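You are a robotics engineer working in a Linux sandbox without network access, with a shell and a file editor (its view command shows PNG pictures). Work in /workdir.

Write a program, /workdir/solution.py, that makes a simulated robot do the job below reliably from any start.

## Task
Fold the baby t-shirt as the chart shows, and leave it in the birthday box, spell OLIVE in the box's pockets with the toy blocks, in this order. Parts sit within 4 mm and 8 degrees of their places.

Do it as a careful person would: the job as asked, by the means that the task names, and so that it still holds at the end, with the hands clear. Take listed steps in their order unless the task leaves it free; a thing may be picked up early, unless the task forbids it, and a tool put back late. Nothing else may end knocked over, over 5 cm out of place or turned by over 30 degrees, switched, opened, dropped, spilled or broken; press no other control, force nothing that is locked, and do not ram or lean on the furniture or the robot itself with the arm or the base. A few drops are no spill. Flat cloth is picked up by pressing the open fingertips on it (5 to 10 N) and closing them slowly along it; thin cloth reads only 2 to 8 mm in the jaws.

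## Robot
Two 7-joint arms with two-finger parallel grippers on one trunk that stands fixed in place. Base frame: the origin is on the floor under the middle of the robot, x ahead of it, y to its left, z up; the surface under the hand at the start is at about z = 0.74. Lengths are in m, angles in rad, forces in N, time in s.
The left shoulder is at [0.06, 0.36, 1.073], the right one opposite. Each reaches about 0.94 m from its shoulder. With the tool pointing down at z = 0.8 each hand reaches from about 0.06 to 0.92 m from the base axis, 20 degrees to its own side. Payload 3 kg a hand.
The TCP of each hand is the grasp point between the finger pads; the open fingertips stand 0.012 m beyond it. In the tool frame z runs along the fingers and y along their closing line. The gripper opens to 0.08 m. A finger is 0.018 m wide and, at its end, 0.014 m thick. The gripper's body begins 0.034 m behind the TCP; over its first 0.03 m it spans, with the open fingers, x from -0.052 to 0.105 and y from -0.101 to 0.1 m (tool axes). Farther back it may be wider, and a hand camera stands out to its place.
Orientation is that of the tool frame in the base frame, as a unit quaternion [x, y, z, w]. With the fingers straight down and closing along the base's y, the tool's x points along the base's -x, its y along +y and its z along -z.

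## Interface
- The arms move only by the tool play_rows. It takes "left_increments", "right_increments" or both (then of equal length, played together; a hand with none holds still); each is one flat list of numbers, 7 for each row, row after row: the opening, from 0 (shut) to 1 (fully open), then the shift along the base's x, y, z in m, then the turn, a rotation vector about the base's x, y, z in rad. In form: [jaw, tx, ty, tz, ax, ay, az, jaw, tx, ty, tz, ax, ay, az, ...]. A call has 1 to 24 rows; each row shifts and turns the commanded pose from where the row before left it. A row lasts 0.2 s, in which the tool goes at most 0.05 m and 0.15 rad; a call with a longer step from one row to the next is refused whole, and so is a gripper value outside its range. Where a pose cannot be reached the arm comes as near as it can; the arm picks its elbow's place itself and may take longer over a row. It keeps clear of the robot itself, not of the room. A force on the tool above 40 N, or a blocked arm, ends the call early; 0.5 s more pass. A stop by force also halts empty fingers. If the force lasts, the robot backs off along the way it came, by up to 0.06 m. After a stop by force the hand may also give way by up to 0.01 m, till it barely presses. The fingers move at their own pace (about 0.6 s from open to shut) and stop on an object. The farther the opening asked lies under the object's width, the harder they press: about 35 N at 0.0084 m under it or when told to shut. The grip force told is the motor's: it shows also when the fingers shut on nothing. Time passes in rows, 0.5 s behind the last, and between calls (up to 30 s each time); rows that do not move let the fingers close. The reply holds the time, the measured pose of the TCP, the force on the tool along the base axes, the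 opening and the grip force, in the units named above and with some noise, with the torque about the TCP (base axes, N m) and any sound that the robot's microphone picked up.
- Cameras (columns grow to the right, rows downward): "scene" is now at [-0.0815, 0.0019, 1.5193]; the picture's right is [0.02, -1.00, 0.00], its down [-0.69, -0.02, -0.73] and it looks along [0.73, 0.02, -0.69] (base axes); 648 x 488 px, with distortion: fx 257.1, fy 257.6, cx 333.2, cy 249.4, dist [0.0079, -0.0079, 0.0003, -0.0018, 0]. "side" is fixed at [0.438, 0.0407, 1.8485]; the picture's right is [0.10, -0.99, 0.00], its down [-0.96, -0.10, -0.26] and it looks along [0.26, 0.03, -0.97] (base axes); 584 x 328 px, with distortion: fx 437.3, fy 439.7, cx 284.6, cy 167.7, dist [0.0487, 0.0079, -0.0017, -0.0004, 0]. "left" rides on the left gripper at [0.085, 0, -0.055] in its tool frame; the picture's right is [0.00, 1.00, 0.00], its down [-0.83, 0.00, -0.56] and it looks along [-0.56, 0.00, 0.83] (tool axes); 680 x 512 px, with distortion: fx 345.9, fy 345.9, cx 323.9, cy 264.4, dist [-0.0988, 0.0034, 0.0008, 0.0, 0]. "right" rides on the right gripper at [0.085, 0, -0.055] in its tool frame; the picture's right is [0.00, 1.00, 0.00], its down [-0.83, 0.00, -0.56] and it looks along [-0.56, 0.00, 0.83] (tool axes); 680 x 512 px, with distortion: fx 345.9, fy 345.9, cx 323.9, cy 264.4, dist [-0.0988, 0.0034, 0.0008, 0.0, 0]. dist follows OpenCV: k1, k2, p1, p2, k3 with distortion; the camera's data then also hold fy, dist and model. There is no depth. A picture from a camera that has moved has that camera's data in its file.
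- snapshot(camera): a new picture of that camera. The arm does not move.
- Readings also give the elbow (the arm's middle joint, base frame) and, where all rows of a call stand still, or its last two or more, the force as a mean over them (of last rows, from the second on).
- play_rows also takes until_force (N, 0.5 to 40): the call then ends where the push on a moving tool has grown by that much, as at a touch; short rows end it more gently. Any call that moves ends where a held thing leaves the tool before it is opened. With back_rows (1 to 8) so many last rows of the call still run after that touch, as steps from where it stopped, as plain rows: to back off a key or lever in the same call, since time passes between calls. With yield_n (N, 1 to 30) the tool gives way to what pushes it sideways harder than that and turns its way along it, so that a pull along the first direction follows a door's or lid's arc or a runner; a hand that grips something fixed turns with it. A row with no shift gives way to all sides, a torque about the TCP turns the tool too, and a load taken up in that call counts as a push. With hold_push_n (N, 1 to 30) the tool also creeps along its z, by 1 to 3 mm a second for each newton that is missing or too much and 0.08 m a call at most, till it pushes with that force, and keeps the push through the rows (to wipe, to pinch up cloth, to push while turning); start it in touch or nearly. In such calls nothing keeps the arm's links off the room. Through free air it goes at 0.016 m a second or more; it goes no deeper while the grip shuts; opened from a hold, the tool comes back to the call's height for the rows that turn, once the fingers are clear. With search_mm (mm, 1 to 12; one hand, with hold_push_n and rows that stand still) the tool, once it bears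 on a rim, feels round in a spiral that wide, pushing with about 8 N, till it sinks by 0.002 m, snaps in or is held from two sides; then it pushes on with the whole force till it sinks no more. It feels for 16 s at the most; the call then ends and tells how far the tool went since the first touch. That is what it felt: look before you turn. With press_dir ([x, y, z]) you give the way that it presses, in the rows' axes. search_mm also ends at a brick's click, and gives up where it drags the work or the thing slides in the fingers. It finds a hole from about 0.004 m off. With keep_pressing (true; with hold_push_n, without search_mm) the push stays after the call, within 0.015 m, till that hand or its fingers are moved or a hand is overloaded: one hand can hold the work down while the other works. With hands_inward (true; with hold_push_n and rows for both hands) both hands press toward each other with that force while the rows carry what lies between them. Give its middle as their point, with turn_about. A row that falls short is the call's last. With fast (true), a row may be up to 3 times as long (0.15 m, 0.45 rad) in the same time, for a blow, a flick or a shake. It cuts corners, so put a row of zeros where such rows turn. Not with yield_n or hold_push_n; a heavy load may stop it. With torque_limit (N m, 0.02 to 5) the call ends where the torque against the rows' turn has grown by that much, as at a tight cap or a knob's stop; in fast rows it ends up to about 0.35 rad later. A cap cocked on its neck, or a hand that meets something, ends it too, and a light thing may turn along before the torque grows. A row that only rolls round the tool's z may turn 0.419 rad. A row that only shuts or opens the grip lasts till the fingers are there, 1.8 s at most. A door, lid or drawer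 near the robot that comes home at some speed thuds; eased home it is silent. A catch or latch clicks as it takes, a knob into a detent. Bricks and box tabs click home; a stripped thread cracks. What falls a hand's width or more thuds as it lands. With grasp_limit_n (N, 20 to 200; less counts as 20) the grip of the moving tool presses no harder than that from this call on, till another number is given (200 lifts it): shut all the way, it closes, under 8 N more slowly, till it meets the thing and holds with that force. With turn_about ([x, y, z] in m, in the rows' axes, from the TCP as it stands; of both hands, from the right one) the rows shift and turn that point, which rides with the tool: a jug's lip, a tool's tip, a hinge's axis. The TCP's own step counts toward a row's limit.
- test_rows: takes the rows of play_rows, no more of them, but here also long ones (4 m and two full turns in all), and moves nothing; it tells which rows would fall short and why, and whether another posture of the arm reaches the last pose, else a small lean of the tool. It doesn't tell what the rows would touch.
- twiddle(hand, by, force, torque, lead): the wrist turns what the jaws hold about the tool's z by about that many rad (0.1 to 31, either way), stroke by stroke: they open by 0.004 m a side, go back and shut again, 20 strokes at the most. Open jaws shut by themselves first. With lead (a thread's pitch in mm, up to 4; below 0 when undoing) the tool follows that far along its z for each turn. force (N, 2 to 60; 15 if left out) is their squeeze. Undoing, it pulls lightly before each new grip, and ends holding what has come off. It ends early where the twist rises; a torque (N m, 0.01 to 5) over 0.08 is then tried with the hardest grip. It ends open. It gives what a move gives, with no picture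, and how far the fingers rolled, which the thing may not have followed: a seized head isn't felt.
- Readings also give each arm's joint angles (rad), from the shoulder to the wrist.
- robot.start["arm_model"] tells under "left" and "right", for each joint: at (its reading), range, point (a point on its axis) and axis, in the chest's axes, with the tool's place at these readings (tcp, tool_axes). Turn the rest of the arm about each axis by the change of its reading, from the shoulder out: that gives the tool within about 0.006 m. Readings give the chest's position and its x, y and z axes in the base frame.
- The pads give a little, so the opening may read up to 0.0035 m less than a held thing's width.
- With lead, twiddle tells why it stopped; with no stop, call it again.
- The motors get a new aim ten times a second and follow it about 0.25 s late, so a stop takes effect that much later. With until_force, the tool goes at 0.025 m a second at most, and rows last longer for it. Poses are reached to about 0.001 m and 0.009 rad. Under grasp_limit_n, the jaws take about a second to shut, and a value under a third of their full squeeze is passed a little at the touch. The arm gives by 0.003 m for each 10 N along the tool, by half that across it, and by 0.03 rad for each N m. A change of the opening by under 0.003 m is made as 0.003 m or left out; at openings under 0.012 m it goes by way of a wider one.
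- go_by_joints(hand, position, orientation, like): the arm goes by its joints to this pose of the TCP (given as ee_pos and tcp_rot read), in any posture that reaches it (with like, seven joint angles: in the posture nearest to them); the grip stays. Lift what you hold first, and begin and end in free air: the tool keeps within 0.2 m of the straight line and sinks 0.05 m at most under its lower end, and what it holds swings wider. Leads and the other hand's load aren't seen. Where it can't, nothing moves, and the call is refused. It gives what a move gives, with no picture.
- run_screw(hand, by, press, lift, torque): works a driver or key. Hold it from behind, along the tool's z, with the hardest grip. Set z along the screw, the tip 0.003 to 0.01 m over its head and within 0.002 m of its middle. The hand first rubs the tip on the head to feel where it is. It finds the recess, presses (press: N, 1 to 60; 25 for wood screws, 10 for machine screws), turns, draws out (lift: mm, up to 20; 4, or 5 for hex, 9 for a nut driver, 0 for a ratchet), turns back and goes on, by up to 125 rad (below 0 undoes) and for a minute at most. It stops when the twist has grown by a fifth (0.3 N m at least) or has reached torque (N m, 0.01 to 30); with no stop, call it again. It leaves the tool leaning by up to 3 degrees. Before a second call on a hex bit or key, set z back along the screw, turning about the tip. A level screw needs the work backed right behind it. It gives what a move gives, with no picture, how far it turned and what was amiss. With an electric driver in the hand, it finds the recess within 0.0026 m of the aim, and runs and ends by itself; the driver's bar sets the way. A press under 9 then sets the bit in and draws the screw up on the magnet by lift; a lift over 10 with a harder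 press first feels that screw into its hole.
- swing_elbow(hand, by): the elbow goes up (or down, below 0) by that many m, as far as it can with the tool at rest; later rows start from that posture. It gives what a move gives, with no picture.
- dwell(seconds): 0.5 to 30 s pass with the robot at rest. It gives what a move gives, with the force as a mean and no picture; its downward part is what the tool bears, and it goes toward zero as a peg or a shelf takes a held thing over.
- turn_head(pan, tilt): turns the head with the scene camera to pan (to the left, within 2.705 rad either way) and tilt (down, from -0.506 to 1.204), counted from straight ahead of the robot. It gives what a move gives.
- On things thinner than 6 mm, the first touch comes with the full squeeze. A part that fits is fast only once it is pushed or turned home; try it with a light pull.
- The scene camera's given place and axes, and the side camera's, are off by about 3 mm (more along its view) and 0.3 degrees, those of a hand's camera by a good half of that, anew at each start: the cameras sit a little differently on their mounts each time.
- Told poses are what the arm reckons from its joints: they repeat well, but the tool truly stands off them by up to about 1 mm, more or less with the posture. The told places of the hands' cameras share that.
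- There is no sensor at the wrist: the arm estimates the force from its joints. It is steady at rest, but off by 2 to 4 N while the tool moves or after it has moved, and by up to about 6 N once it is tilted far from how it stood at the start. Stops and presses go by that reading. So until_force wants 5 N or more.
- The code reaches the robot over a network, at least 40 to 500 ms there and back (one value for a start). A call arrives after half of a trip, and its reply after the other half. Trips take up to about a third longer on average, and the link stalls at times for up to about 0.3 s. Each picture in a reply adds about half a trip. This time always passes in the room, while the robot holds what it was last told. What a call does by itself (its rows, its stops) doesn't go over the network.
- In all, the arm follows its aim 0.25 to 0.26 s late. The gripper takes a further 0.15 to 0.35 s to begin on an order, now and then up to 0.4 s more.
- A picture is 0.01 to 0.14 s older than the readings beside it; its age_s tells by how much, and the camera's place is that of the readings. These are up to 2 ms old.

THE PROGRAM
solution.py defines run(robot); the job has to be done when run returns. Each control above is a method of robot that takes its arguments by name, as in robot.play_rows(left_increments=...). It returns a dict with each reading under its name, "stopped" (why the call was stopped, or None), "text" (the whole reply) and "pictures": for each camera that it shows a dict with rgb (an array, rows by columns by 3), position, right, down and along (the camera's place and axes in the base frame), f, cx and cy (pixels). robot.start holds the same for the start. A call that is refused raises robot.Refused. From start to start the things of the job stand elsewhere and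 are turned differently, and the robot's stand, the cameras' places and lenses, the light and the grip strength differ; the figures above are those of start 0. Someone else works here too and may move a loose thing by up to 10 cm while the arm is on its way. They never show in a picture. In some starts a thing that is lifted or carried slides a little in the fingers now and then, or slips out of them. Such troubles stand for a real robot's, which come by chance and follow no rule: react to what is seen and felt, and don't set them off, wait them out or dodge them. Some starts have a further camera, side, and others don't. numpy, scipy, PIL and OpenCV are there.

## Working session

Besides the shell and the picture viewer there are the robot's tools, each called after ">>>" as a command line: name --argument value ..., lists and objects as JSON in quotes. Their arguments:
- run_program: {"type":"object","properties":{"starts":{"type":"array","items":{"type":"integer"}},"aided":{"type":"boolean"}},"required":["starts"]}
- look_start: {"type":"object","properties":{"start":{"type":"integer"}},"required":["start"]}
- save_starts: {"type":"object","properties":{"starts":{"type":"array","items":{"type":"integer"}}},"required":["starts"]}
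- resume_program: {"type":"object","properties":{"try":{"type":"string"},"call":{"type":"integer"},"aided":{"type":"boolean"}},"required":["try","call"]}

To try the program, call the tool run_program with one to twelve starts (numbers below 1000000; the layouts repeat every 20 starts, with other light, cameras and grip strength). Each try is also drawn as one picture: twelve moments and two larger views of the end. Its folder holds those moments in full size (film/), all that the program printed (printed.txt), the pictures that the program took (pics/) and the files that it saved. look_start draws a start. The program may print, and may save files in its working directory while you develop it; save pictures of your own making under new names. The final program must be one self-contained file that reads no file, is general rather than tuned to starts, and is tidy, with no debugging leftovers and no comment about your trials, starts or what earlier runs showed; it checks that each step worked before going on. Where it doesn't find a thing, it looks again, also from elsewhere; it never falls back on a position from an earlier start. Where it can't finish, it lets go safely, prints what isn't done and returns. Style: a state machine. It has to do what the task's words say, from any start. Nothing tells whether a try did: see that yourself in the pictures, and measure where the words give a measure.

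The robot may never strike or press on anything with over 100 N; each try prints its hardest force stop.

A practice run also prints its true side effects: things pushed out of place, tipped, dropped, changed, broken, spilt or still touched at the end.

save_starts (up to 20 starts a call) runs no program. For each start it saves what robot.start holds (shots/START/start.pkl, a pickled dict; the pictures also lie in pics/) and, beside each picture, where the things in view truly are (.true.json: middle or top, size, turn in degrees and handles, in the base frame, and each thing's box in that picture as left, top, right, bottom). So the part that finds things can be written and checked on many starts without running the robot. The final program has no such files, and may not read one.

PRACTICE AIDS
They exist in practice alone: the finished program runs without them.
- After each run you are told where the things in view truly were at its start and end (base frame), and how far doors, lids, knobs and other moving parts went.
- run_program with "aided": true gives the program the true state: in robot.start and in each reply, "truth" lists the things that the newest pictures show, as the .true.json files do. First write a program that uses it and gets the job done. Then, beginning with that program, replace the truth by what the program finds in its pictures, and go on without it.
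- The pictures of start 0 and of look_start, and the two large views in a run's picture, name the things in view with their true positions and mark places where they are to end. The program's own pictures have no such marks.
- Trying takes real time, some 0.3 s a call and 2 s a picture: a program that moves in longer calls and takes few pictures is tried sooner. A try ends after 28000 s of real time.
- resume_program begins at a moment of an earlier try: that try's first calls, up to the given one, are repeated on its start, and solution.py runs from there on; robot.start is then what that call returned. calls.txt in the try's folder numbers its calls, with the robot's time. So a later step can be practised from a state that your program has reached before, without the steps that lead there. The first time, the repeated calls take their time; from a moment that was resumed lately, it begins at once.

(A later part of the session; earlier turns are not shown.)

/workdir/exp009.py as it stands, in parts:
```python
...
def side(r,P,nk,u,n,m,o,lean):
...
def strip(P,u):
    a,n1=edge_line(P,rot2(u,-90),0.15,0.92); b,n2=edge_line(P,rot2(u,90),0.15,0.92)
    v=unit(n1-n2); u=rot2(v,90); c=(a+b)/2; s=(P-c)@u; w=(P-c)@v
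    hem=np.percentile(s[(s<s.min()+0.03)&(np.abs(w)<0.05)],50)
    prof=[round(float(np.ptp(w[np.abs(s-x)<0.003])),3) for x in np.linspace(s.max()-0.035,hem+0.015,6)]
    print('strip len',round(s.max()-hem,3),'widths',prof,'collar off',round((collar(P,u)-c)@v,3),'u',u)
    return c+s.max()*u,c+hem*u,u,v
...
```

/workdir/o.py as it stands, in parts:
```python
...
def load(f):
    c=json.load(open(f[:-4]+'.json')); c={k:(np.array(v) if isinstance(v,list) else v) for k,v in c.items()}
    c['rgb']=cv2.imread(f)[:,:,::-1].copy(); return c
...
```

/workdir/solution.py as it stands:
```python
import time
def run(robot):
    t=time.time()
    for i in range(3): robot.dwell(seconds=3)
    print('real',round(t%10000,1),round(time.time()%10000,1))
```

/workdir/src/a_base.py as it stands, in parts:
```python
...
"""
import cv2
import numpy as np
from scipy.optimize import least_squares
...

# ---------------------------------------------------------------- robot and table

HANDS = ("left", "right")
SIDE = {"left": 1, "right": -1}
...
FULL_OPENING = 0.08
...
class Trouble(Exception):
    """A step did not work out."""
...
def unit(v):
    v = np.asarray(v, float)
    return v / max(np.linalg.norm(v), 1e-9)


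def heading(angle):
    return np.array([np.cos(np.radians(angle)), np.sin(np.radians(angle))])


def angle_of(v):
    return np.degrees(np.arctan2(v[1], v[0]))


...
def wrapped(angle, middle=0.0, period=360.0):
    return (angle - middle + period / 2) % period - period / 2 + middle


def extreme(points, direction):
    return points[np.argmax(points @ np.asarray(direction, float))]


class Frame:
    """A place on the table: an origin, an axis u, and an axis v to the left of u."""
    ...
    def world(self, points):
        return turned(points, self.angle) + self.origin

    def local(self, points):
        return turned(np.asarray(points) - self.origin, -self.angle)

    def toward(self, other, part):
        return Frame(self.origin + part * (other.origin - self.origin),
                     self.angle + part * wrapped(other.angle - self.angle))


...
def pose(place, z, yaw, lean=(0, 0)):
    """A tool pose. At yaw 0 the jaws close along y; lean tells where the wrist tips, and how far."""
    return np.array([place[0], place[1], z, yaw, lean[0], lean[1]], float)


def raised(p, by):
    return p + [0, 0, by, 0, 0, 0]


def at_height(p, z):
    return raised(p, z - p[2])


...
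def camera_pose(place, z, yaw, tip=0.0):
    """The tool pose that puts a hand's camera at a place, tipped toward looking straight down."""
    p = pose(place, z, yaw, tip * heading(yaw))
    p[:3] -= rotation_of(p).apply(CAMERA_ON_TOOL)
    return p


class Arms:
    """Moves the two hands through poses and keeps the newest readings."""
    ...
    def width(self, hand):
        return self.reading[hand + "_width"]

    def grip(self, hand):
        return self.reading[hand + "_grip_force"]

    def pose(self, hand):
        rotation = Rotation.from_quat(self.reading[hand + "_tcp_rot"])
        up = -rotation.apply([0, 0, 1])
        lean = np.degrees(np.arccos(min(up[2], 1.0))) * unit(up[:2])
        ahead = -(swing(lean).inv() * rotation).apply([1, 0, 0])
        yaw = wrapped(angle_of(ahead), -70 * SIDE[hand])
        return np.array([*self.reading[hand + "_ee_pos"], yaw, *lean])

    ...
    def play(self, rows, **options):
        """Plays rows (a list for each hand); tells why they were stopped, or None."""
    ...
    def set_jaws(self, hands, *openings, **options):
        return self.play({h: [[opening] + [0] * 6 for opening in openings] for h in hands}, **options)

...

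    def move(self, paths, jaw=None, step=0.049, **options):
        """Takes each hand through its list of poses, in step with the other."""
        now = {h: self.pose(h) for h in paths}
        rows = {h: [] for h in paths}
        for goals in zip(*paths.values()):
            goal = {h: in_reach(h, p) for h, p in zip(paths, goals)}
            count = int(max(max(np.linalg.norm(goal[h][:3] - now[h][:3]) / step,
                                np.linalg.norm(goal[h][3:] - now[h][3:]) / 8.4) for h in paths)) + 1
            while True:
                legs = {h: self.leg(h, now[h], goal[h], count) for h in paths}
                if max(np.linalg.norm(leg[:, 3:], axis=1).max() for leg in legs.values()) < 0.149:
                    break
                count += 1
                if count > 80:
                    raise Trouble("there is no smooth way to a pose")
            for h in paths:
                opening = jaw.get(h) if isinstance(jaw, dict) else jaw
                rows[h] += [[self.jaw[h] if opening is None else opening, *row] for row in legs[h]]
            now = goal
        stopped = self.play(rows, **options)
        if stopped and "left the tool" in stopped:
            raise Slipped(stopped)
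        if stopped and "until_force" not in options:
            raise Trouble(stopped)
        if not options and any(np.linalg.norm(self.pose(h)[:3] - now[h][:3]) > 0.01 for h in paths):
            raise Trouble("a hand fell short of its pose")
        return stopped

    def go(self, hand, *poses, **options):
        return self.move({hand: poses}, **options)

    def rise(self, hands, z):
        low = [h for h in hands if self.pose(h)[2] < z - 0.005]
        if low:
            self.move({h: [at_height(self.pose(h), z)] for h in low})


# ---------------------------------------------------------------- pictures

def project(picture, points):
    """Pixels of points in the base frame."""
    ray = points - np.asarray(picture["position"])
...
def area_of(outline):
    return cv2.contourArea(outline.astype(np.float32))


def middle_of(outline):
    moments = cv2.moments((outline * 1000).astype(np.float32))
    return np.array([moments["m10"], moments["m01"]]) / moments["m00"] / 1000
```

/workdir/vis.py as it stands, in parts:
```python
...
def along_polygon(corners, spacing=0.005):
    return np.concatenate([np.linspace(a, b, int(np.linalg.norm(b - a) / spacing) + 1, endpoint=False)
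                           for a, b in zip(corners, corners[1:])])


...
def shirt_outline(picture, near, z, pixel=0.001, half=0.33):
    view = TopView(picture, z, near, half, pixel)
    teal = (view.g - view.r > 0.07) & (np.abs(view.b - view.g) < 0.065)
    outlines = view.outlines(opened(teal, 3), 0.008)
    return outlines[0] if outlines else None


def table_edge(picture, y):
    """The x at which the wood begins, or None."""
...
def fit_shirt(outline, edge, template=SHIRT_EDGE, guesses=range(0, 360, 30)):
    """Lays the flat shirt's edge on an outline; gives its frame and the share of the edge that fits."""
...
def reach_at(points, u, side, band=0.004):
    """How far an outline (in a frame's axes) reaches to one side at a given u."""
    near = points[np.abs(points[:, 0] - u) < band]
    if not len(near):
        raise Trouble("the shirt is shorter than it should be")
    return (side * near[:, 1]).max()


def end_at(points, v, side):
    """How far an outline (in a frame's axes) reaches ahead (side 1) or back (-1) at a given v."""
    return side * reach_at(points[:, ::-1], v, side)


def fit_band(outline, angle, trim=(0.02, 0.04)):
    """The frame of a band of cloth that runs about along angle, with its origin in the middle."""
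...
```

```bash
cd /workdir && cat > src/e_shirt.py <<'E'
# ---------------------------------------------------------------- the state machine

class Machine:
    """Runs states: each is a method that does one step and returns the next state, or None at the end."""

    MOST_VISITS = 4

    def __init__(self, arms):
        self.arms = arms
        self.visits = Counter()

    def run(self, state):
        while state:
            self.visits[state.__name__] += 1
            if self.visits[state.__name__] > self.MOST_VISITS:
                raise Trouble(f"the step {state.__name__} keeps failing")
            print(f"{self.arms.reading['time_s']:.0f} s: {state.__name__}")
            try:
                state = state()
            except Trouble as trouble:
                print("   ", trouble)
                self.arms.let_go()


# ---------------------------------------------------------------- folding the shirt

WIDTH, LENGTH = 0.15, 0.18
ON_CLOTH = 0.7565
FAR, NEAR = -1, 1
HALF_GRIP = 0.052


def side_by_side(frame, points, z, splay=0.0):
    """Poses at two points of a frame, for the left and the right hand, with the cameras outward."""
    places = dict(zip(HANDS, frame.world(points)))
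    along = angle_of(places["left"] - places["right"])
    axis = wrapped(frame.angle, along, 90)
    axis = wrapped(axis, 90)
    return {h: pose(places[h], z, axis - 90 - 90 * SIDE[h], SIDE[h] * splay * heading(axis)) for h in HANDS}


class FoldShirt(Machine):
    LAY_OUT, SLEEVE_LINE, HEM_LINE = 0.28, 0.076, 0.071
    TIDY = "pps"
    WAY = "N"

    def __init__(self, arms, room):
        super().__init__(arms)
        self.room = room
        self.middle = room.heap
        self.lane = room.heap[1] - 0.05
        self.axis = 100.0

    # -- looking

    def look(self, z, yaw=-90):
        """The shirt's outline, seen from above by the left hand's camera."""
        self.arms.rise(HANDS, 0.82)
        self.arms.move({"left": [camera_pose(self.middle - 0.09 * heading(yaw), 1.18, yaw, 12)],
                        "right": [pose((0.55, self.lane - 0.36), 0.93, 90)]}, jaw={"left": 1.0})
        self.picture = self.arms.picture("left")
        outline = shirt_outline(self.picture, self.middle, z)
        if outline is None:
            raise Trouble("the shirt is not in view")
        return outline

    def look_flat(self, template=SHIRT_EDGE):
        outline = self.look(0.744)
        frame, share = fit_shirt(outline, self.room.edge, template, guesses=(self.axis - 15, self.axis + 15))
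        self.axis = frame.angle
        print("    flat", frame.origin, frame.angle, share)
        return frame, frame.local(outline), share

    def look_band(self, z, trim=(0.02, 0.04)):
        outline = self.look(z, -90 if abs(self.axis - 90) < 45 else 0)
        frame = fit_band(outline, self.axis, trim)
        self.axis, self.middle = frame.angle, frame.origin
        points = frame.local(outline)
        print("    band", frame.origin, frame.angle, "length", np.ptp(points[:, 0]), "widths",
              np.array([reach_at(points, u, 1) + reach_at(points, u, -1)
                        for u in np.linspace(points[:, 0].max() - 0.04, points[:, 0].min() + 0.015, 6)]))
        return frame, points

    # -- handling cloth

    def come_down(self, poses, opening):
        above = {h: at_height(p, 0.85) for h, p in poses.items()}
        if len(poses) == 2:
            apart = unit(poses["left"][:2] - poses["right"][:2])
            room = max(0.0, 0.2 - np.linalg.norm(poses["left"][:2] - poses["right"][:2])) / 2
            for h in HANDS:
                above[h][:2] += SIDE[h] * room * apart
        self.arms.move({h: [above[h], raised(p, 0.02), p] for h, p in poses.items()}, jaw=opening, exact=False)

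    def pinch(self, poses, opening=0.3):
        """Presses the open fingertips on the cloth, shuts them, and makes sure that they hold it."""
        self.come_down(poses, opening)
        self.arms.set_jaws(poses, opening, 0.0, hold_push_n=4)
        weak = [h for h in poses if self.arms.grip(h) < 12]
        if weak:
            self.arms.play({h: [[0, 0, 0, 0.003, 0, 0, 0], [self.arms.width(h) / FULL_OPENING + 0.08] + [0] * 6, [0] * 7]
                            for h in weak})
        print("    pinch", {h: (self.arms.pose(h), self.arms.width(h), self.arms.grip(h)) for h in poses})
        if any(self.arms.width(h) < 0.0008 for h in poses):
            raise Trouble("a pinch missed the cloth")

    def release(self, hands, wipe=(0, 0), opening=0.25):
        """Opens, brushes the cloth flat in the way of wipe, and rises."""
        self.arms.play({h: [[opening] + [0] * 6] + [[opening, *np.divide(wipe, 2), 0.002, 0, 0, 0]] * 2
                        + [[opening, 0, 0, dz, 0, 0, 0] for dz in (0.01, 0.03, 0.04)] for h in hands})

    def turn_over(self, goals, steps=8):
        """Carries the pinched edge through an arc to its goals, as one turns a page."""
        paths = {h: [] for h in goals}
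        for h, goal in goals.items():
            start = self.arms.pose(h)
            radius = np.linalg.norm(goal[:2] - start[:2]) / 2
            for part in np.arange(1, steps + 1) / steps:
                slack = 1 - 0.2 * np.sin(np.pi * part)
                p = start + part * (goal - start)
                p[:2] = (start[:2] + goal[:2] + (start[:2] - goal[:2]) * slack * np.cos(np.pi * part)) / 2
                paths[h].append(raised(p, radius * slack * np.sin(np.pi * part)))
        self.arms.move(paths, step=0.035, exact=False)

    def slide(self, path, opening, force=6):
        """Presses on the cloth at the first poses of a path and slides it through the others."""
        self.come_down(path[0], opening)
        self.arms.set_jaws(path[0], opening, opening, hold_push_n=force)
        self.arms.move({h: [at_height(poses[h], self.arms.pose(h)[2]) for poses in path[1:]] for h in path[0]},
                       step=0.025, hold_push_n=force)
        print("    slid", {h: self.arms.pose(h) for h in path[0]})
        self.arms.rise(path[0], 0.83)

    def fold_side(self, frame, points, side, lines):
        stations = np.array([-0.1, -0.322])
        reaches = np.array([reach_at(points, u, side) for u in stations]) - 0.008
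        while frame.world([stations[0], side * reaches[0]])[0] < self.room.edge + 0.008:
            reaches[0] -= 0.002
        print("    side", reaches, lines)
        self.pinch(side_by_side(frame, np.stack([stations, side * reaches], -1), ON_CLOTH))
        self.turn_over(side_by_side(frame, np.stack([stations, side * (2 * np.array(lines) - reaches)], -1), 0.766))
        self.release(HANDS, -side * 0.01 * frame.v)

    # -- states

    def spread(self):
        """Takes the heap by two corners, lets it hang, and draws it over the table's edge."""
        outline = self.look(0.748)
        self.room.edge = edge = table_edge(self.picture, self.middle[1]) or self.room.edge
        sleeve, hem = extreme(outline, (-1, 1)) + (0.003, -0.011), extreme(outline, (0.3, -1)) + (0.005, 0.018)
        self.pinch({"left": pose(sleeve, ON_CLOTH, -90, (0, 10)), "right": pose(hem, ON_CLOTH, 90, (0, -10))})
        out = self.LAY_OUT
        ways = {"left": [(0.04, 1.13), (-0.07, 1.1), (-0.07, 0.87), (0.02, 0.785), (out - 0.025, 0.775), (out, 0.762)],
                "right": [(0.04, 1.06), (-0.07, 1.03), (-0.07, 0.8), (-0.05, 0.785), (out - 0.085, 0.775), (out - 0.06, 0.762)]}
        paths = {h: [pose((edge + x, self.lane + 0.14 * SIDE[h]), z, -90 * SIDE[h]) for x, z in ways[h]] for h in HANDS}
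        lifted = {"left": pose(sleeve + (-0.03, 0.013), 0.9, -90), "right": pose(hem + (-0.08, -0.07), 0.9, 90)}
        self.arms.move({h: [lifted[h]] + paths[h][:2] for h in HANDS})
        self.arms.move({h: paths[h][2:] for h in HANDS})
        self.release(HANDS)
        self.middle = np.array([edge + 0.15, self.lane])
        return self.smooth

    def smooth(self):
        """Draws out the far corner of the hem if it lies curled."""
        frame, points, share = self.look_flat()
        reach = reach_at(points, -0.322, FAR)
        print("    far corner", np.array([reach_at(points, u, FAR) for u in (-0.2, -0.25, -0.29, -0.322)]))
        tries = self.visits["smooth"] - 1
        if reach > HEM_HALF - 0.007 or tries >= len(self.TIDY):
            self.fold_side(frame, points, FAR, (self.SLEEVE_LINE, self.HEM_LINE))
            return self.draw_in
        at = lambda u, v, z: pose(frame.world([u, FAR * v]), z, frame.angle)
        if self.TIDY[tries] == "p":
            self.pinch({"right": at(-0.325, reach - 0.005, ON_CLOTH)})
            self.arms.go("right", at(-0.325, reach, 0.79), at(-0.328, HEM_HALF + 0.005, 0.78), at(-0.328, HEM_HALF + 0.01, 0.763))
            self.release(["right"], FAR * 0.015 * frame.v)
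        elif self.TIDY[tries] == "d":
            self.slide([{"right": at(-0.322, v, 0.762)} for v in (reach - 0.002, HEM_HALF + 0.012)], 0.0, force=5)
        else:
            anchor = pose(frame.world([-0.2, 0.02]), 0.756, frame.angle - 180, 8 * frame.u)
            self.come_down({"left": anchor, "right": at(-0.322, 0.05, 0.7585)}, 0.1)
            self.arms.set_jaws(["left"], 0.1, 0.1, hold_push_n=6, keep_pressing=True)
            self.arms.go("right", at(-0.322, 0.15, 0.7585), step=0.02, exact=False)
        return self.smooth

    def draw_in(self):
        """Slides the shirt onto the table until its near sleeve can be taken."""
        frame, points, share = self.look_flat(SHIRT_EDGE[SHIRT_EDGE[:, 1] > -0.055])
        folds = np.array([reach_at(points, u, FAR) for u in (-0.05, -0.1, -0.15, -0.2, -0.26, -0.32)])
        print("    far fold", folds)
        sleeve = frame.world([-0.1, NEAR * 0.195])
        if sleeve[0] > self.room.edge + 0.0:
            lines = np.clip(WIDTH + 0.003 - folds[[1, 5]], 0.066, 0.088) - (0, 0.004)
            self.fold_side(frame, points, NEAR, lines)
            self.middle, self.axis = frame.world([-0.17, 0]), frame.angle
            return self.turn_strip
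        goal = Frame((self.room.edge + 0.208, frame.origin[1]), 92)
        spots = [[u, FAR * (reach_at(points, u, FAR) - 0.018)] for u in (-0.08, -0.27)]
        self.slide([side_by_side(frame.toward(goal, part), spots, 0.763) for part in (0, 0.5, 1)], 0.1)
        self.middle, self.axis = goal.world([-0.17, 0.04]), goal.angle
        return self.draw_in

    def turn_strip(self):
        """Turns the folded strip so that the two hands can take its hem side by side."""
        frame, points = self.look_band(0.748)
        if self.WAY[0] == "N":
            goal = Frame((self.room.edge + 0.125, self.lane + 0.01), 165)
        else:
            goal = Frame((self.room.edge + 0.18, self.lane), 22)
        if abs(frame.angle - goal.angle) < 15:
            return self.fold_hem(frame, points)
        spots = [[0.095, 0], [-0.125, 0]]
        self.slide([side_by_side(frame.toward(goal, part), spots, 0.764) for part in np.linspace(0, 1, 7)], 0.9, force=5)
        self.middle, self.axis = goal.origin, goal.angle
        return self.turn_strip

    def fold_hem(self, frame, points):
        across = HALF_GRIP * np.sign(frame.v[1]) * np.array([1, -1])
        hems = np.array([end_at(points, v, -1) for v in across]) + 0.009
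        collar = points[:, 0].max()
        self.pinch(side_by_side(frame, np.stack([hems, across], -1), 0.758, 8))
        draw = 0.045 if self.WAY[0] == "N" else 0.07
        frame = Frame(frame.world([-draw, 0]), frame.angle)
        self.arms.move({h: [p] for h, p in side_by_side(frame, np.stack([hems, across], -1), 0.768, 8).items()}, step=0.025)
        self.turn_over(side_by_side(frame, [[collar - self.HEM_GAP, v] for v in across], 0.772, 8), steps=10)
        self.release(HANDS, 0.012 * frame.u)
        self.middle = frame.world([collar - LENGTH / 2, 0])
        return self.turn_into_box

    HEM_GAP = 0.045
    FOLD_INSET, FOLD_OPENING, END_LEAN = 0.012, 0.45, 15

    def turn_into_box(self):
        """Lifts the packet by its fold and lays it, face up, into the box."""
        box = self.room.look_at_box()
        frame, points = self.look_band(0.755, (0.02, 0.05))
        if self.WAY == "R" and abs(frame.angle - 180) > 35:
            goal = Frame((self.room.edge + 0.12, self.lane - 0.04), 175)
            self.slide([{"right": pose(frame.toward(goal, part).origin, 0.772, frame.toward(goal, part).angle)}
                        for part in np.linspace(0, 1, 9)], 0.95, force=6)
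            self.middle, self.axis = goal.origin, goal.angle
            return self.turn_into_box
        one = self.WAY[-1] == "1"
        across = HALF_GRIP * np.sign(frame.v[1]) * np.array([1, -1]) * (not one)
        fold = np.mean([end_at(points, v, -1) for v in across]) + self.FOLD_INSET
        hang = points[:, 0].max() - fold

        def at(place, u, z, lean=0.0):
            if one:
                yaw = 90 + wrapped(place.angle, 90) * (1 if self.WAY == "R1" else 0) - (90 if self.WAY == "R1" else 0)
                yaw = wrapped(place.angle, 90) - 90
                return {"right": pose(place.world([u, 0]), z, yaw, lean * place.u)}
            poses = side_by_side(place, [[u, v] for v in across], z, 10)
            return {h: p + [0, 0, 0, 0, *(lean * place.u)] for h, p in poses.items()}

        self.pinch(at(frame, fold, 0.76), self.FOLD_OPENING)
        bed = Frame(box.world([BOX_FRONT + 0.034 + 0.02 * one, (BOX_SIDE - 0.084) * (not one)]), box.angle + 180)
        path = [at(frame, fold + hang * 0.8 * (1 - np.cos(t)), 0.76 + 0.85 * hang * np.sin(t)) for t in (0.4, 0.8, 1.2)]
        path.append(at(frame, fold + hang * 0.7, 0.975))
        hands = list(path[0])
        self.arms.move({h: [poses[h] for poses in path] for h in hands}, step=0.035)
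        print("    up", {h: (self.arms.width(h), self.arms.grip(h)) for h in hands})
        self.arms.picture("scene")
        over = Frame(frame.world([fold + hang * 0.7, 0]), frame.angle)
        touch = Frame(bed.world([-0.15, 0]), bed.angle)
        path = [at(over.toward(touch, part), 0, 0.975, 25 * part) for part in (0.25, 0.5, 0.75)] + [at(touch, 0, 0.96, 25)]
        self.arms.move({h: [poses[h] for poses in path] for h in hands}, step=0.03)
        self.arms.picture("scene")
        path = [at(touch, u, z, 25 + (self.END_LEAN - 25) * u / 0.15)
                for u, z in ((0, 0.925), (0.02, 0.89), (0.06, 0.845), (0.105, 0.8), (0.14, 0.775), (0.15, 0.768))]
        self.arms.move({h: [poses[h] for poses in path] for h in hands}, step=0.025, exact=False)
        print("    laid", {h: (self.arms.pose(h), self.arms.width(h), self.arms.grip(h)) for h in hands})
        self.release(hands, opening=0.28)
        self.middle = bed.world([-0.08, 0])
        return self.check

    def check(self):
        self.arms.move({"left": [pose((0.55, self.lane + 0.2), 0.95, -90)],
                        "right": [camera_pose(self.middle, 1.1, 90, 20)]}, jaw=1.0)
        outline = shirt_outline(self.arms.picture("right"), self.middle, 0.758)
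        print("    final", cv2.minAreaRect(outline.astype(np.float32)), area_of(outline))
        return None
E
cat > src/d_room.py <<'E'
# ---------------------------------------------------------------- where things are

class Room:
    """Keeps track of the table's edge, the heap and the box."""

    def __init__(self, arms):
        self.arms = arms
        picture = arms.robot.start["pictures"]["scene"]
        self.heap = middle_of(shirt_outline(picture, (0.72, 0.0), 0.76, 0.003, (0.22, 0.6)))
        self.edge = table_edge(picture, self.heap[1])
        self.box = Frame(self.heap + (0.072, -0.397), 0)

    def look_at_box(self):
        return self.box
E
python3 - <<'E'
import re
s=open('/workdir/src/a_base.py').read()
s=s.replace('import cv2\n','from collections import Counter\n\nimport cv2\n',1)
s=s.replace('def move(self, paths, jaw=None, step=0.049, **options):','def move(self, paths, jaw=None, step=0.049, exact=True, **options):')
s=s.replace("if not options and any(np","if exact and not options and any(np")
s=s.replace('''            self.move({h: [at_height(self.pose(h), z)] for h in low})
''','''            self.move({h: [at_height(self.pose(h), z)] for h in low})

    def let_go(self):
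        """Opens the hands a little where they are and lifts them clear."""
        self.play({h: [[min(1.0, self.width(h) / FULL_OPENING + 0.25)] + [0] * 6] for h in HANDS})
        self.rise(HANDS, 0.86)
''')
open('/workdir/src/a_base.py','w').write(s)
E
cat > wrap_shirt.py <<'E'


# ---- experiment wrapper
import time, traceback, builtins
_log=open('log.txt','w')
np.set_printoptions(precision=4,suppress=True,linewidth=200)
def print(*a):
    _log.write(' '.join(f'{x:.4f}' if isinstance(x,float) else str(x) for x in a)+'\n'); _log.flush()
IDS= {0: [0.6577, -0.0452, 1.0077], 1: [0.6605, -0.153, 1.0781], 2: [0.5659, -0.1448, 1.0394], 3: [0.5265, -0.13, 1.0866], 4: [0.5378, -0.1067, 1.015], 5: [0.6299, -0.1142, 1.0629], 6: [0.6469, -0.1997, 1.0478], 7: [0.5886, -0.1674, 1.0523], 8: [0.6442, -0.1307, 1.0904], 9: [0.5019, -0.229, 1.0721], 10: [0.4821, -0.0498, 1.0445], 11: [0.6222, -0.1398, 1.0833], 12: [0.6463, -0.1083, 1.0255], 13: [0.5315, -0.1118, 1.0808], 14: [0.6714, -0.1139, 1.0905], 15: [0.48, -0.0727, 1.0371], 16: [0.6711, -0.1308, 1.0329], 17: [0.4089, -0.039, 1.0803], 18: [0.5803, -0.1012, 1.0886], 19: [0.5134, -0.0854, 0.9853]}
def sid(robot):
    p=np.array(robot.start['right_ee_pos'])
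    return min(IDS,key=lambda k:np.linalg.norm(p-IDS[k]))
class Spy:
    def __init__(s,robot): s.r=robot; s.start=robot.start; s.Refused=robot.Refused; s.truth=None
    def __getattr__(s,n):
        def f(**k):
            r=getattr(s.r,n)(**k)
            if r.get('stopped'): print('    STOP',r['stopped'][:150])
            if r.get('truth'):
                s.truth=r['truth']
                if n=='snapshot':
                    for t in r['truth']:
                        if 'shirt' in t['name']: print('      truth',{k:t[k] for k in ('top_z','own_corners','lies_open','neck') if k in t})
            return r
        return f
E
cat > exp013.py <<'E'
V={0:dict(WAY='N',TIDY='pps'),1:dict(WAY='N',TIDY='spp'),2:dict(WAY='N',TIDY='ddp'),3:dict(WAY='N',TIDY='pds',FOLD_INSET=0.006,FOLD_OPENING=0.35),
   4:dict(WAY='N',TIDY='sdp',FOLD_INSET=0.018,FOLD_OPENING=0.6),5:dict(WAY='R',TIDY='pps'),6:dict(WAY='R',TIDY='ssp'),8:dict(WAY='R',TIDY='dps'),
   10:dict(WAY='R',TIDY='psd',FOLD_INSET=0.018,FOLD_OPENING=0.6),11:dict(WAY='R1',TIDY='spd'),12:dict(WAY='R1',TIDY='dsp',FOLD_INSET=0.02,FOLD_OPENING=0.7),13:dict(WAY='N',TIDY='ppp')}
def run(robot):
    k=sid(robot); t0=time.time(); print('exp',k,V[k])
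    try:
        arms=Arms(Spy(robot)); room=Room(arms); print(room.heap,room.edge)
        job=FoldShirt(arms,room); job.__dict__.update(V[k]); job.run(job.spread)
    except Exception: print(traceback.format_exc())
    print('real',time.time()-t0)
E
cat src/*.py wrap_shirt.py exp013.py > solution.py; sed -i 's/^# ------/\n\n# ------/' /dev/null; python3 -c "import solution"
```

```text
sed: couldn't edit /dev/null: not a regular file
```

```bash
cd /workdir && python3 - <<'E'
s=open('src/e_shirt.py').read()
s=s.replace('''                        "right": [pose((0.55, self.lane - 0.36), 0.93, 90)]}, jaw={"left": 1.0})''','''                        "right": [self.rest("right")]}, jaw={"left": 1.0})''')
s=s.replace('''    # -- looking
''','''    def rest(self, hand):
        return pose((0.53, self.lane + 0.34 * SIDE[hand]), 0.95, -90 * SIDE[hand])

    # -- looking
''')
s=s.replace('''        self.arms.move({h: [above[h], raised(p, 0.02), p] for h, p in poses.items()}, jaw=opening, exact=False)
''','''        paths = {h: [above[h], raised(poses[h], 0.02), poses[h]] if h in poses else [self.rest(h)] * 3 for h in HANDS}
        self.arms.move(paths, jaw={h: opening for h in poses}, exact=False)
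''')
s=s.replace('''                yaw = 90 + wrapped(place.angle, 90) * (1 if self.WAY == "R1" else 0) - (90 if self.WAY == "R1" else 0)
''','')
s=s.replace('''{"left": [pose((0.55, self.lane + 0.2), 0.95, -90)],''','''{"left": [self.rest("left")],''')
open('src/e_shirt.py','w').write(s)
E
cat > mk.sh <<'E'
#!/bin/bash
# mk.sh extra files...
cd /workdir
python3 - "$@" <<'P'
import glob,sys
parts=[open(f).read().strip('\n') for f in sorted(glob.glob('src/*.py'))]
open('vis.py','w').write('\n\n\n'.join(parts)+'\n')
open('solution.py','w').write('\n\n\n'.join(parts+[open(f).read().strip('\n') for f in sys.argv[1:]])+'\n')
P
E
chmod +x mk.sh; ./mk.sh wrap_shirt.py exp013.py
cat > fake2.py <<'E'
"""dry run with scripted outlines"""
import sys,pickle,numpy as np,o
from scipy.spatial.transform import Rotation as Rot
import solution as S
class Fake:
    class Refused(Exception): pass
    def __init__(s,k):
        s.start=pickle.load(open(f'shots/{k}/start.pkl','rb')); s.st=dict(s.start); s.st['stopped']=None; s.worst=0
    def play_rows(s,left_increments=None,right_increments=None,**kw):
        tr={}
        for h,rows in (('left',left_increments),('right',right_increments)):
            if not rows: continue
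            rows=np.array(rows).reshape(-1,7); assert len(rows)<=24
            p=np.array(s.st[h+'_ee_pos']); q=Rot.from_quat(s.st[h+'_tcp_rot']); tr[h]=[]
            for r in rows:
                assert 0<=r[0]<=1 and np.linalg.norm(r[1:4])<=0.05 and np.linalg.norm(r[4:])<=0.15,(h,r)
                p=p+r[1:4]; q=Rot.from_rotvec(r[4:])*q; tr[h].append((p,q))
            s.st[h+'_ee_pos']=p.round(4).tolist(); s.st[h+'_tcp_rot']=q.as_quat().tolist(); s.st[h+'_width']=max(0.003,r[0]*0.08); s.st[h+'_grip_force']=30 if r[0]==0 else 0
        s.st["time_s"]+=0.5+0.2*len(left_increments or right_increments)/7
        if VERB:
            a=S.Arms.__new__(S.Arms); a.reading=s.st
            S.print('         ',f"{s.st['time_s']:.1f}",a.pose('left').round(3),a.pose('right').round(3),kw or '')
        return dict(s.st)
    def dwell(s,seconds): return dict(s.st)
    def snapshot(s,camera):
        if camera=='scene': return {'pictures':s.start['pictures']}
        return {'pictures':{camera:o.load('runs/002_start0/pics/007_left.png')}}
def poly(fr,c): c=np.array(c,float); return fr.world(S.along_polygon(np.vstack([c,c[:1]]),0.001))
H=S.SHIRT_HALF
def look(self,z,yaw=-90):
    real(self,z,yaw) if not self.visits['smooth'] else moves(self,z,yaw)
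    v=self.visits; l=self.lane
    if not v['smooth']: return S.shirt_outline(self.picture,(0.77,0.1),0.748)+(0,l-0.045)
    if not v['draw_in']:
        far=H*[1,-1]
        if v['smooth']<4: far=far.copy(); far[-2,1]=-0.1
        return poly(S.Frame((0.6,l+0.165),104),np.vstack([H,far[::-1]]))
    if not v['turn_strip']:
        fr=S.Frame((0.6,l+0.165),104) if v['draw_in']==1 else S.Frame((0.728,l+0.165),92)
        return poly(fr,np.vstack([H,[[-0.34,-0.073],[-0.022,-0.075],[0,-0.042]]]))
    if not v['turn_into_box']: return poly(S.Frame(self.middle,self.axis),[[0.17,0.042],[0.148,0.075],[-0.17,0.075],[-0.17,-0.075],[0.148,-0.075],[0.17,-0.042]])
    return poly(S.Frame(self.middle,self.axis),[[0.09,0.042],[0.07,0.075],[-0.09,0.075],[-0.09,-0.075],[0.07,-0.075],[0.09,-0.042]])
real=S.FoldShirt.look
def moves(self,z,yaw):
    try: real(self,z,yaw)
    except S.Trouble as t:
        if 'not in view' not in str(t): raise
S.FoldShirt.look=look
VERB=len(sys.argv)>2
for k in eval(sys.argv[1]): S.run(Fake(k))
E
python3 fake2.py "[1]" v; cut -c1-200 log.txt
```

```text
exp 1 {'WAY': 'N', 'TIDY': 'spp'}
[0.7689 0.0974] 0.5200
0 s: spread
          2.7 [  0.769   0.116   1.108 -90.     -3.309 -10.86 ] [ 0.53  -0.293  0.95  90.    -0.    -0.   ] 
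          5.4 [  0.693   0.158   0.756 -90.     -0.     10.   ] [  0.739   0.008   0.756  90.      0.    -10.   ] 
          6.3 [  0.693   0.158   0.756 -90.     -0.     10.   ] [  0.739   0.008   0.756  90.      0.    -10.   ] {'hold_push_n': 4}
    pinch {'left': (array([  0.693 ,   0.1584,   0.7565, -90.    ,  -0.    ,  10.    ]), 0.003, 30), 'right': (array([  0.739 ,   0.0084,   0.7565,  90.    ,   0.    , -10.    ]), 0.003, 30)}
          9.4 [  0.45    0.187   1.1   -90.      0.      0.   ] [ 0.45  -0.093  1.03  90.    -0.    -0.   ] 
          12.9 [  0.8     0.187   0.762 -90.      0.      0.   ] [ 0.74  -0.093  0.762 90.    -0.    -0.   ] 
          14.6 [  0.8     0.187   0.846 -90.      0.      0.   ] [ 0.74  -0.093  0.846 90.    -0.    -0.   ] 
15 s: smooth
          16.5 [  0.67    0.066   1.108 -90.      0.    -12.   ] [ 0.53  -0.293  0.95  90.    -0.    -0.   ] 
    flat [0.5996 0.2123] 103.9603 0.8510
    far corner [0.1229 0.1152 0.1089 0.104 ]
          19.0 [  0.628   0.013   0.756 -76.04   -1.93    7.764] [  0.726  -0.088   0.758 103.96    0.     -0.   ] 
          19.9 [  0.628   0.013   0.756 -76.04   -1.93    7.764] [  0.726  -0.088   0.758 103.96    0.     -0.   ] {'hold_push_n': 6, 'keep_pressing': True}
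          21.6 [  0.628   0.013   0.756 -76.04   -1.93    7.764] [  0.823  -0.064   0.758 103.96   -9.323  -3.618] 
22 s: smooth
          22.5 [  0.628   0.013   0.82  -76.04   -1.93    7.764] [  0.823  -0.064   0.82  103.96   -9.323  -3.618] 
          24.8 [  0.67    0.066   1.108 -90.     -0.    -12.   ] [ 0.53  -0.293  0.95  90.    -0.    -0.   ] 
    flat [0.5991 0.2122] 103.9911 0.8558
    far corner [0.1234 0.1155 0.1092 0.1043]
          27.5 [  0.53    0.387   0.95  -90.     -0.     -0.   ] [  0.774  -0.079   0.756 103.991  -0.     -0.   ] 
          28.4 [  0.53    0.387   0.95  -90.     -0.     -0.   ] [  0.774  -0.079   0.756 103.991  -0.     -0.   ] {'hold_push_n': 4}
    pinch {'right': (array([  0.7741,  -0.0791,   0.7565, 103.9911,  -0.    ,  -0.    ]), 0.003, 30)}
          29.5 [  0.53    0.387   0.95  -90.     -0.     -0.   ] [  0.808  -0.074   0.763 103.991  -3.736  -1.429] 
          31.2 [  0.53    0.387   0.95  -90.     -0.     -0.   ] [  0.823  -0.07    0.847 103.991  -3.736  -1.429] 
31 s: smooth
          33.3 [  0.67    0.066   1.108 -90.     -0.    -12.   ] [ 0.53  -0.293  0.95  90.    -0.    -0.   ] 
    flat [0.5991 0.2122] 103.9919 0.8558
    far corner [0.1233 0.1155 0.1092 0.1043]
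          36.0 [  0.53    0.387   0.95  -90.      0.     -0.   ] [  0.774  -0.079   0.756 103.992  -0.     -0.   ] 
          36.9 [  0.53    0.387   0.95  -90.      0.     -0.   ] [  0.774  -0.079   0.756 103.992  -0.     -0.   ] {'hold_push_n': 4}
    pinch {'right': (array([  0.7741,  -0.0791,   0.7565, 103.9919,  -0.    ,  -0.    ]), 0.003, 30)}
          38.0 [  0.53    0.387   0.95  -90.      0.     -0.   ] [  0.808  -0.074   0.763 103.992  -3.736  -1.429] 
          39.7 [  0.53    0.387   0.95  -90.      0.     -0.   ] [  0.823  -0.07    0.847 103.992  -3.736  -1.429] 
40 s: smooth
          41.8 [  0.67    0.066   1.108 -90.     -0.    -12.   ] [ 0.53  -0.293  0.95  90.    -0.    -0.   ] 
    flat [0.5998 0.2123] 104.0512 1.0000
    far corner [0.1291 0.1273 0.1259 0.1248]
    side [0.1866 0.1168] (0.076, 0.071)
          44.5 [  0.805   0.161   0.756 -75.949   0.     -0.   ] [  0.791  -0.072   0.756 104.051  -0.     -0.   ] 
          45.4 [  0.805   0.161   0.756 -75.949   0.     -0.   ] [  0.791  -0.072   0.756 104.051  -0.     -0.   ] {'hold_push_n': 4}
    pinch {'left': (array([  0.805 ,   0.1606,   0.7565, -75.9488,   0.    ,  -0.    ]), 0.003, 30), 'right': (array([  0.7912,  -0.0717,   0.7565, 104.0512,  -0.    ,  -0.    ]), 0.003, 30)}
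          48.9 [  0.59    0.107   0.766 -75.949   0.     -0.   ] [  0.702  -0.094   0.766 104.051  -0.     -0.   ] 
          50.6 [  0.581   0.104   0.85  -75.949   0.     -0.   ] [  0.693  -0.096   0.85  104.051  -0.     -0.   ] 
51 s: draw_in
          52.3 [  0.67    0.066   1.108 -90.      0.    -12.   ] [ 0.53  -0.293  0.95  90.    -0.    -0.   ] 
    flat [0.5637 0.204 ] 111.1780 0.4850
    far fold [0.1073 0.1006 0.0941 0.0874 0.0794 0.0716]
          54.8 [  0.672   0.16    0.763 -68.822  -0.     -0.   ] [  0.717  -0.026   0.763 111.178  -0.     -0.   ] 
          55.7 [  0.672   0.16    0.763 -68.822  -0.     -0.   ] [  0.717  -0.026   0.763 111.178  -0.     -0.   ] {'hold_push_n': 6}
          57.6 [  0.816   0.127   0.763 -88.     -0.956   0.295] [ 0.798 -0.064  0.763 92.    -1.856 -0.745] {'hold_push_n': 6}
    slid {'left': array([  0.816 ,   0.127 ,   0.763 , -88.    ,  -0.9556,   0.2945]), 'right': array([ 0.7975, -0.0638,  0.763 , 92.    , -1.8559, -0.7454])}
          58.5 [  0.816   0.127   0.83  -88.     -0.956   0.295] [ 0.798 -0.064  0.83  92.    -1.856 -0.745] 
59 s: draw_in
          60.6 [  0.694   0.051   1.108 -90.     -0.    -12.   ] [ 0.53  -0.293  0.95  90.    -0.    -0.   ] 
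    flat [0.7274 0.2128] 92.1912 1.0000
    far fold [0.0753 0.0748 0.0743 0.0739 0.0733 0.0727]
    side [0.1861 0.1172] [0.0782 0.0763]
          63.1 [  0.545   0.106   0.756 -87.809   0.     -0.   ] [ 0.623 -0.114  0.756 92.191 -0.    -0.   ] 
          64.0 [  0.545   0.106   0.756 -87.809   0.     -0.   ] [ 0.623 -0.114  0.756 92.191 -0.    -0.   ] {'hold_push_n': 4}
    pinch {'left': (array([  0.5452,   0.1057,   0.7565, -87.8088,   0.    ,  -0.    ]), 0.003, 30), 'right': (array([ 0.6226, -0.1135,  0.7565, 92.1912, -0.    , -0.    ]), 0.003, 30)}
          67.3 [  0.761   0.114   0.766 -87.809   0.     -0.   ] [ 0.704 -0.11   0.766 92.191 -0.    -0.   ] 
          69.0 [  0.771   0.114   0.85  -87.809   0.     -0.   ] [ 0.714 -0.11   0.85  92.191 -0.    -0.   ] 
69 s: turn_strip
          70.7 [  0.734   0.061   1.108 -90.     -0.914 -11.595] [ 0.53  -0.293  0.95  90.    -0.    -0.   ] 
    band [0.734  0.0406] 92.1912 length 0.3400 widths [0.15 0.15 0.15 0.15 0.15 0.15]
          73.2 [  0.73    0.136   0.764 -87.809   0.      0.   ] [ 0.739 -0.084  0.764 92.191 -0.    -0.   ] 
          74.1 [  0.73    0.136   0.764 -87.809   0.      0.   ] [ 0.739 -0.084  0.764 92.191 -0.    -0.   ] {'hold_push_n': 5}
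          77.0 [  0.553   0.082   0.764 -15.     -0.      0.   ] [  0.766   0.025   0.764 165.     -4.389  -2.395] {'hold_push_n': 5}
    slid {'left': array([  0.5532,   0.082 ,   0.764 , -15.    ,  -0.    ,   0.    ]), 'right': array([  0.7657,   0.0251,   0.764 , 165.    ,  -4.3892,  -2.3948])}
          77.9 [  0.553   0.082   0.83  -15.     -0.      0.   ] [  0.766   0.025   0.83  165.     -4.389  -2.395] 
78 s: turn_strip
          80.2 [ 0.627  0.057  1.108  0.    12.     0.   ] [ 0.53  -0.293  0.95  90.    -0.     0.   ] 
    band [0.6473 0.0568] 165.0000 length 0.3400 widths [0.15 0.15 0.15 0.15 0.15 0.15]
          83.9 [   0.814    0.066    0.758 -105.      -3.985   10.089] [ 0.787 -0.034  0.758 75.    -2.071 -7.727] 
          84.8 [   0.814    0.066    0.758 -105.      -3.985   10.089] [ 0.787 -0.034  0.758 75.    -2.071 -7.727] {'hold_push_n': 4}
    pinch {'left': (array([   0.814 ,    0.066 ,    0.758 , -105.    ,   -3.9853,   10.089 ]), 0.003, 30), 'right': (array([ 0.7871, -0.0345,  0.758 , 75.    , -2.0706, -7.7274]), 0.003, 30)}
          85.7 [   0.857    0.054    0.768 -105.     -18.939   15.781] [  0.83   -0.046   0.768  75.    -10.869 -11.311] 
          90.2 [   0.581    0.128    0.772 -105.       2.071    7.727] [ 0.554  0.028  0.772 75.    -2.071 -7.727] 
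          91.9 [   0.57     0.132    0.856 -105.       2.071    7.727] [ 0.543  0.031  0.856 75.    -2.071 -7.727] 
92 s: turn_into_box
          95.0 [ 0.593  0.066  1.108 -0.    12.     0.   ] [ 0.53  -0.293  0.95  90.    -0.     0.   ] 
    band [0.6132 0.0659] 165.0000 length 0.1800 widths [0.15 0.15 0.15 0.15 0.15 0.15]
          98.7 [   0.7      0.096    0.76  -105.       2.588    9.659] [ 0.673 -0.004  0.76  75.    -2.588 -9.659] 
          99.6 [   0.7      0.096    0.76  -105.       2.588    9.659] [ 0.673 -0.004  0.76  75.    -2.588 -9.659] {'hold_push_n': 4}
    pinch {'left': (array([   0.7   ,    0.0965,    0.76  , -105.    ,    2.5882,    9.6593]), 0.003, 30), 'right': (array([ 0.6731, -0.0039,  0.76  , 75.    , -2.5882, -9.6593]), 0.003, 30)}
          101.9 [   0.586    0.127    0.975 -105.       2.588    9.659] [ 0.56   0.026  0.975 75.    -2.588 -9.659] 
    up {'left': (0.003, 30), 'right': (0.003, 30)}
          105.6 [  0.758  -0.206   0.96  -90.    -32.381  15.981] [  0.758  -0.31    0.96   90.    -25.    -10.   ] 
          108.7 [  0.608  -0.206   0.768 -90.    -15.     10.   ] [  0.608  -0.31    0.768  90.    -15.    -10.   ] 
    laid {'left': (array([  0.6079,  -0.2056,   0.768 , -90.    , -15.    ,  10.    ]), 0.003, 30), 'right': (array([  0.6079,  -0.3096,   0.768 ,  90.    , -15.    , -10.    ]), 0.003, 30)}
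          110.4 [  0.608  -0.206   0.852 -90.    -15.     10.   ] [  0.608  -0.31    0.852  90.    -15.    -10.   ] 
110 s: check
          113.5 [  0.53    0.387   0.95  -90.     -0.      0.   ] [ 0.688 -0.196  1.019 90.    -0.    20.   ] 
Traceback (most recent call last):
  File "/workdir/solution.py", line 799, in run
    job=FoldShirt(arms,room); job.__dict__.update(V[k]); job.run(job.spread)
                                                         ~~~~~~~^^^^^^^^^^^^
  File "/workdir/solution.py", line 498, in run
    state = state()
  File "/workdir/solution.py", line 763, in check
    print("    final", cv2.minAreaRect(outline.astype(np.float32)), area_of(outline))
                                       ^^^^^^^^^^^^^^
AttributeError: 'NoneType' object has no attribute 'astype'

real 0.8983
```

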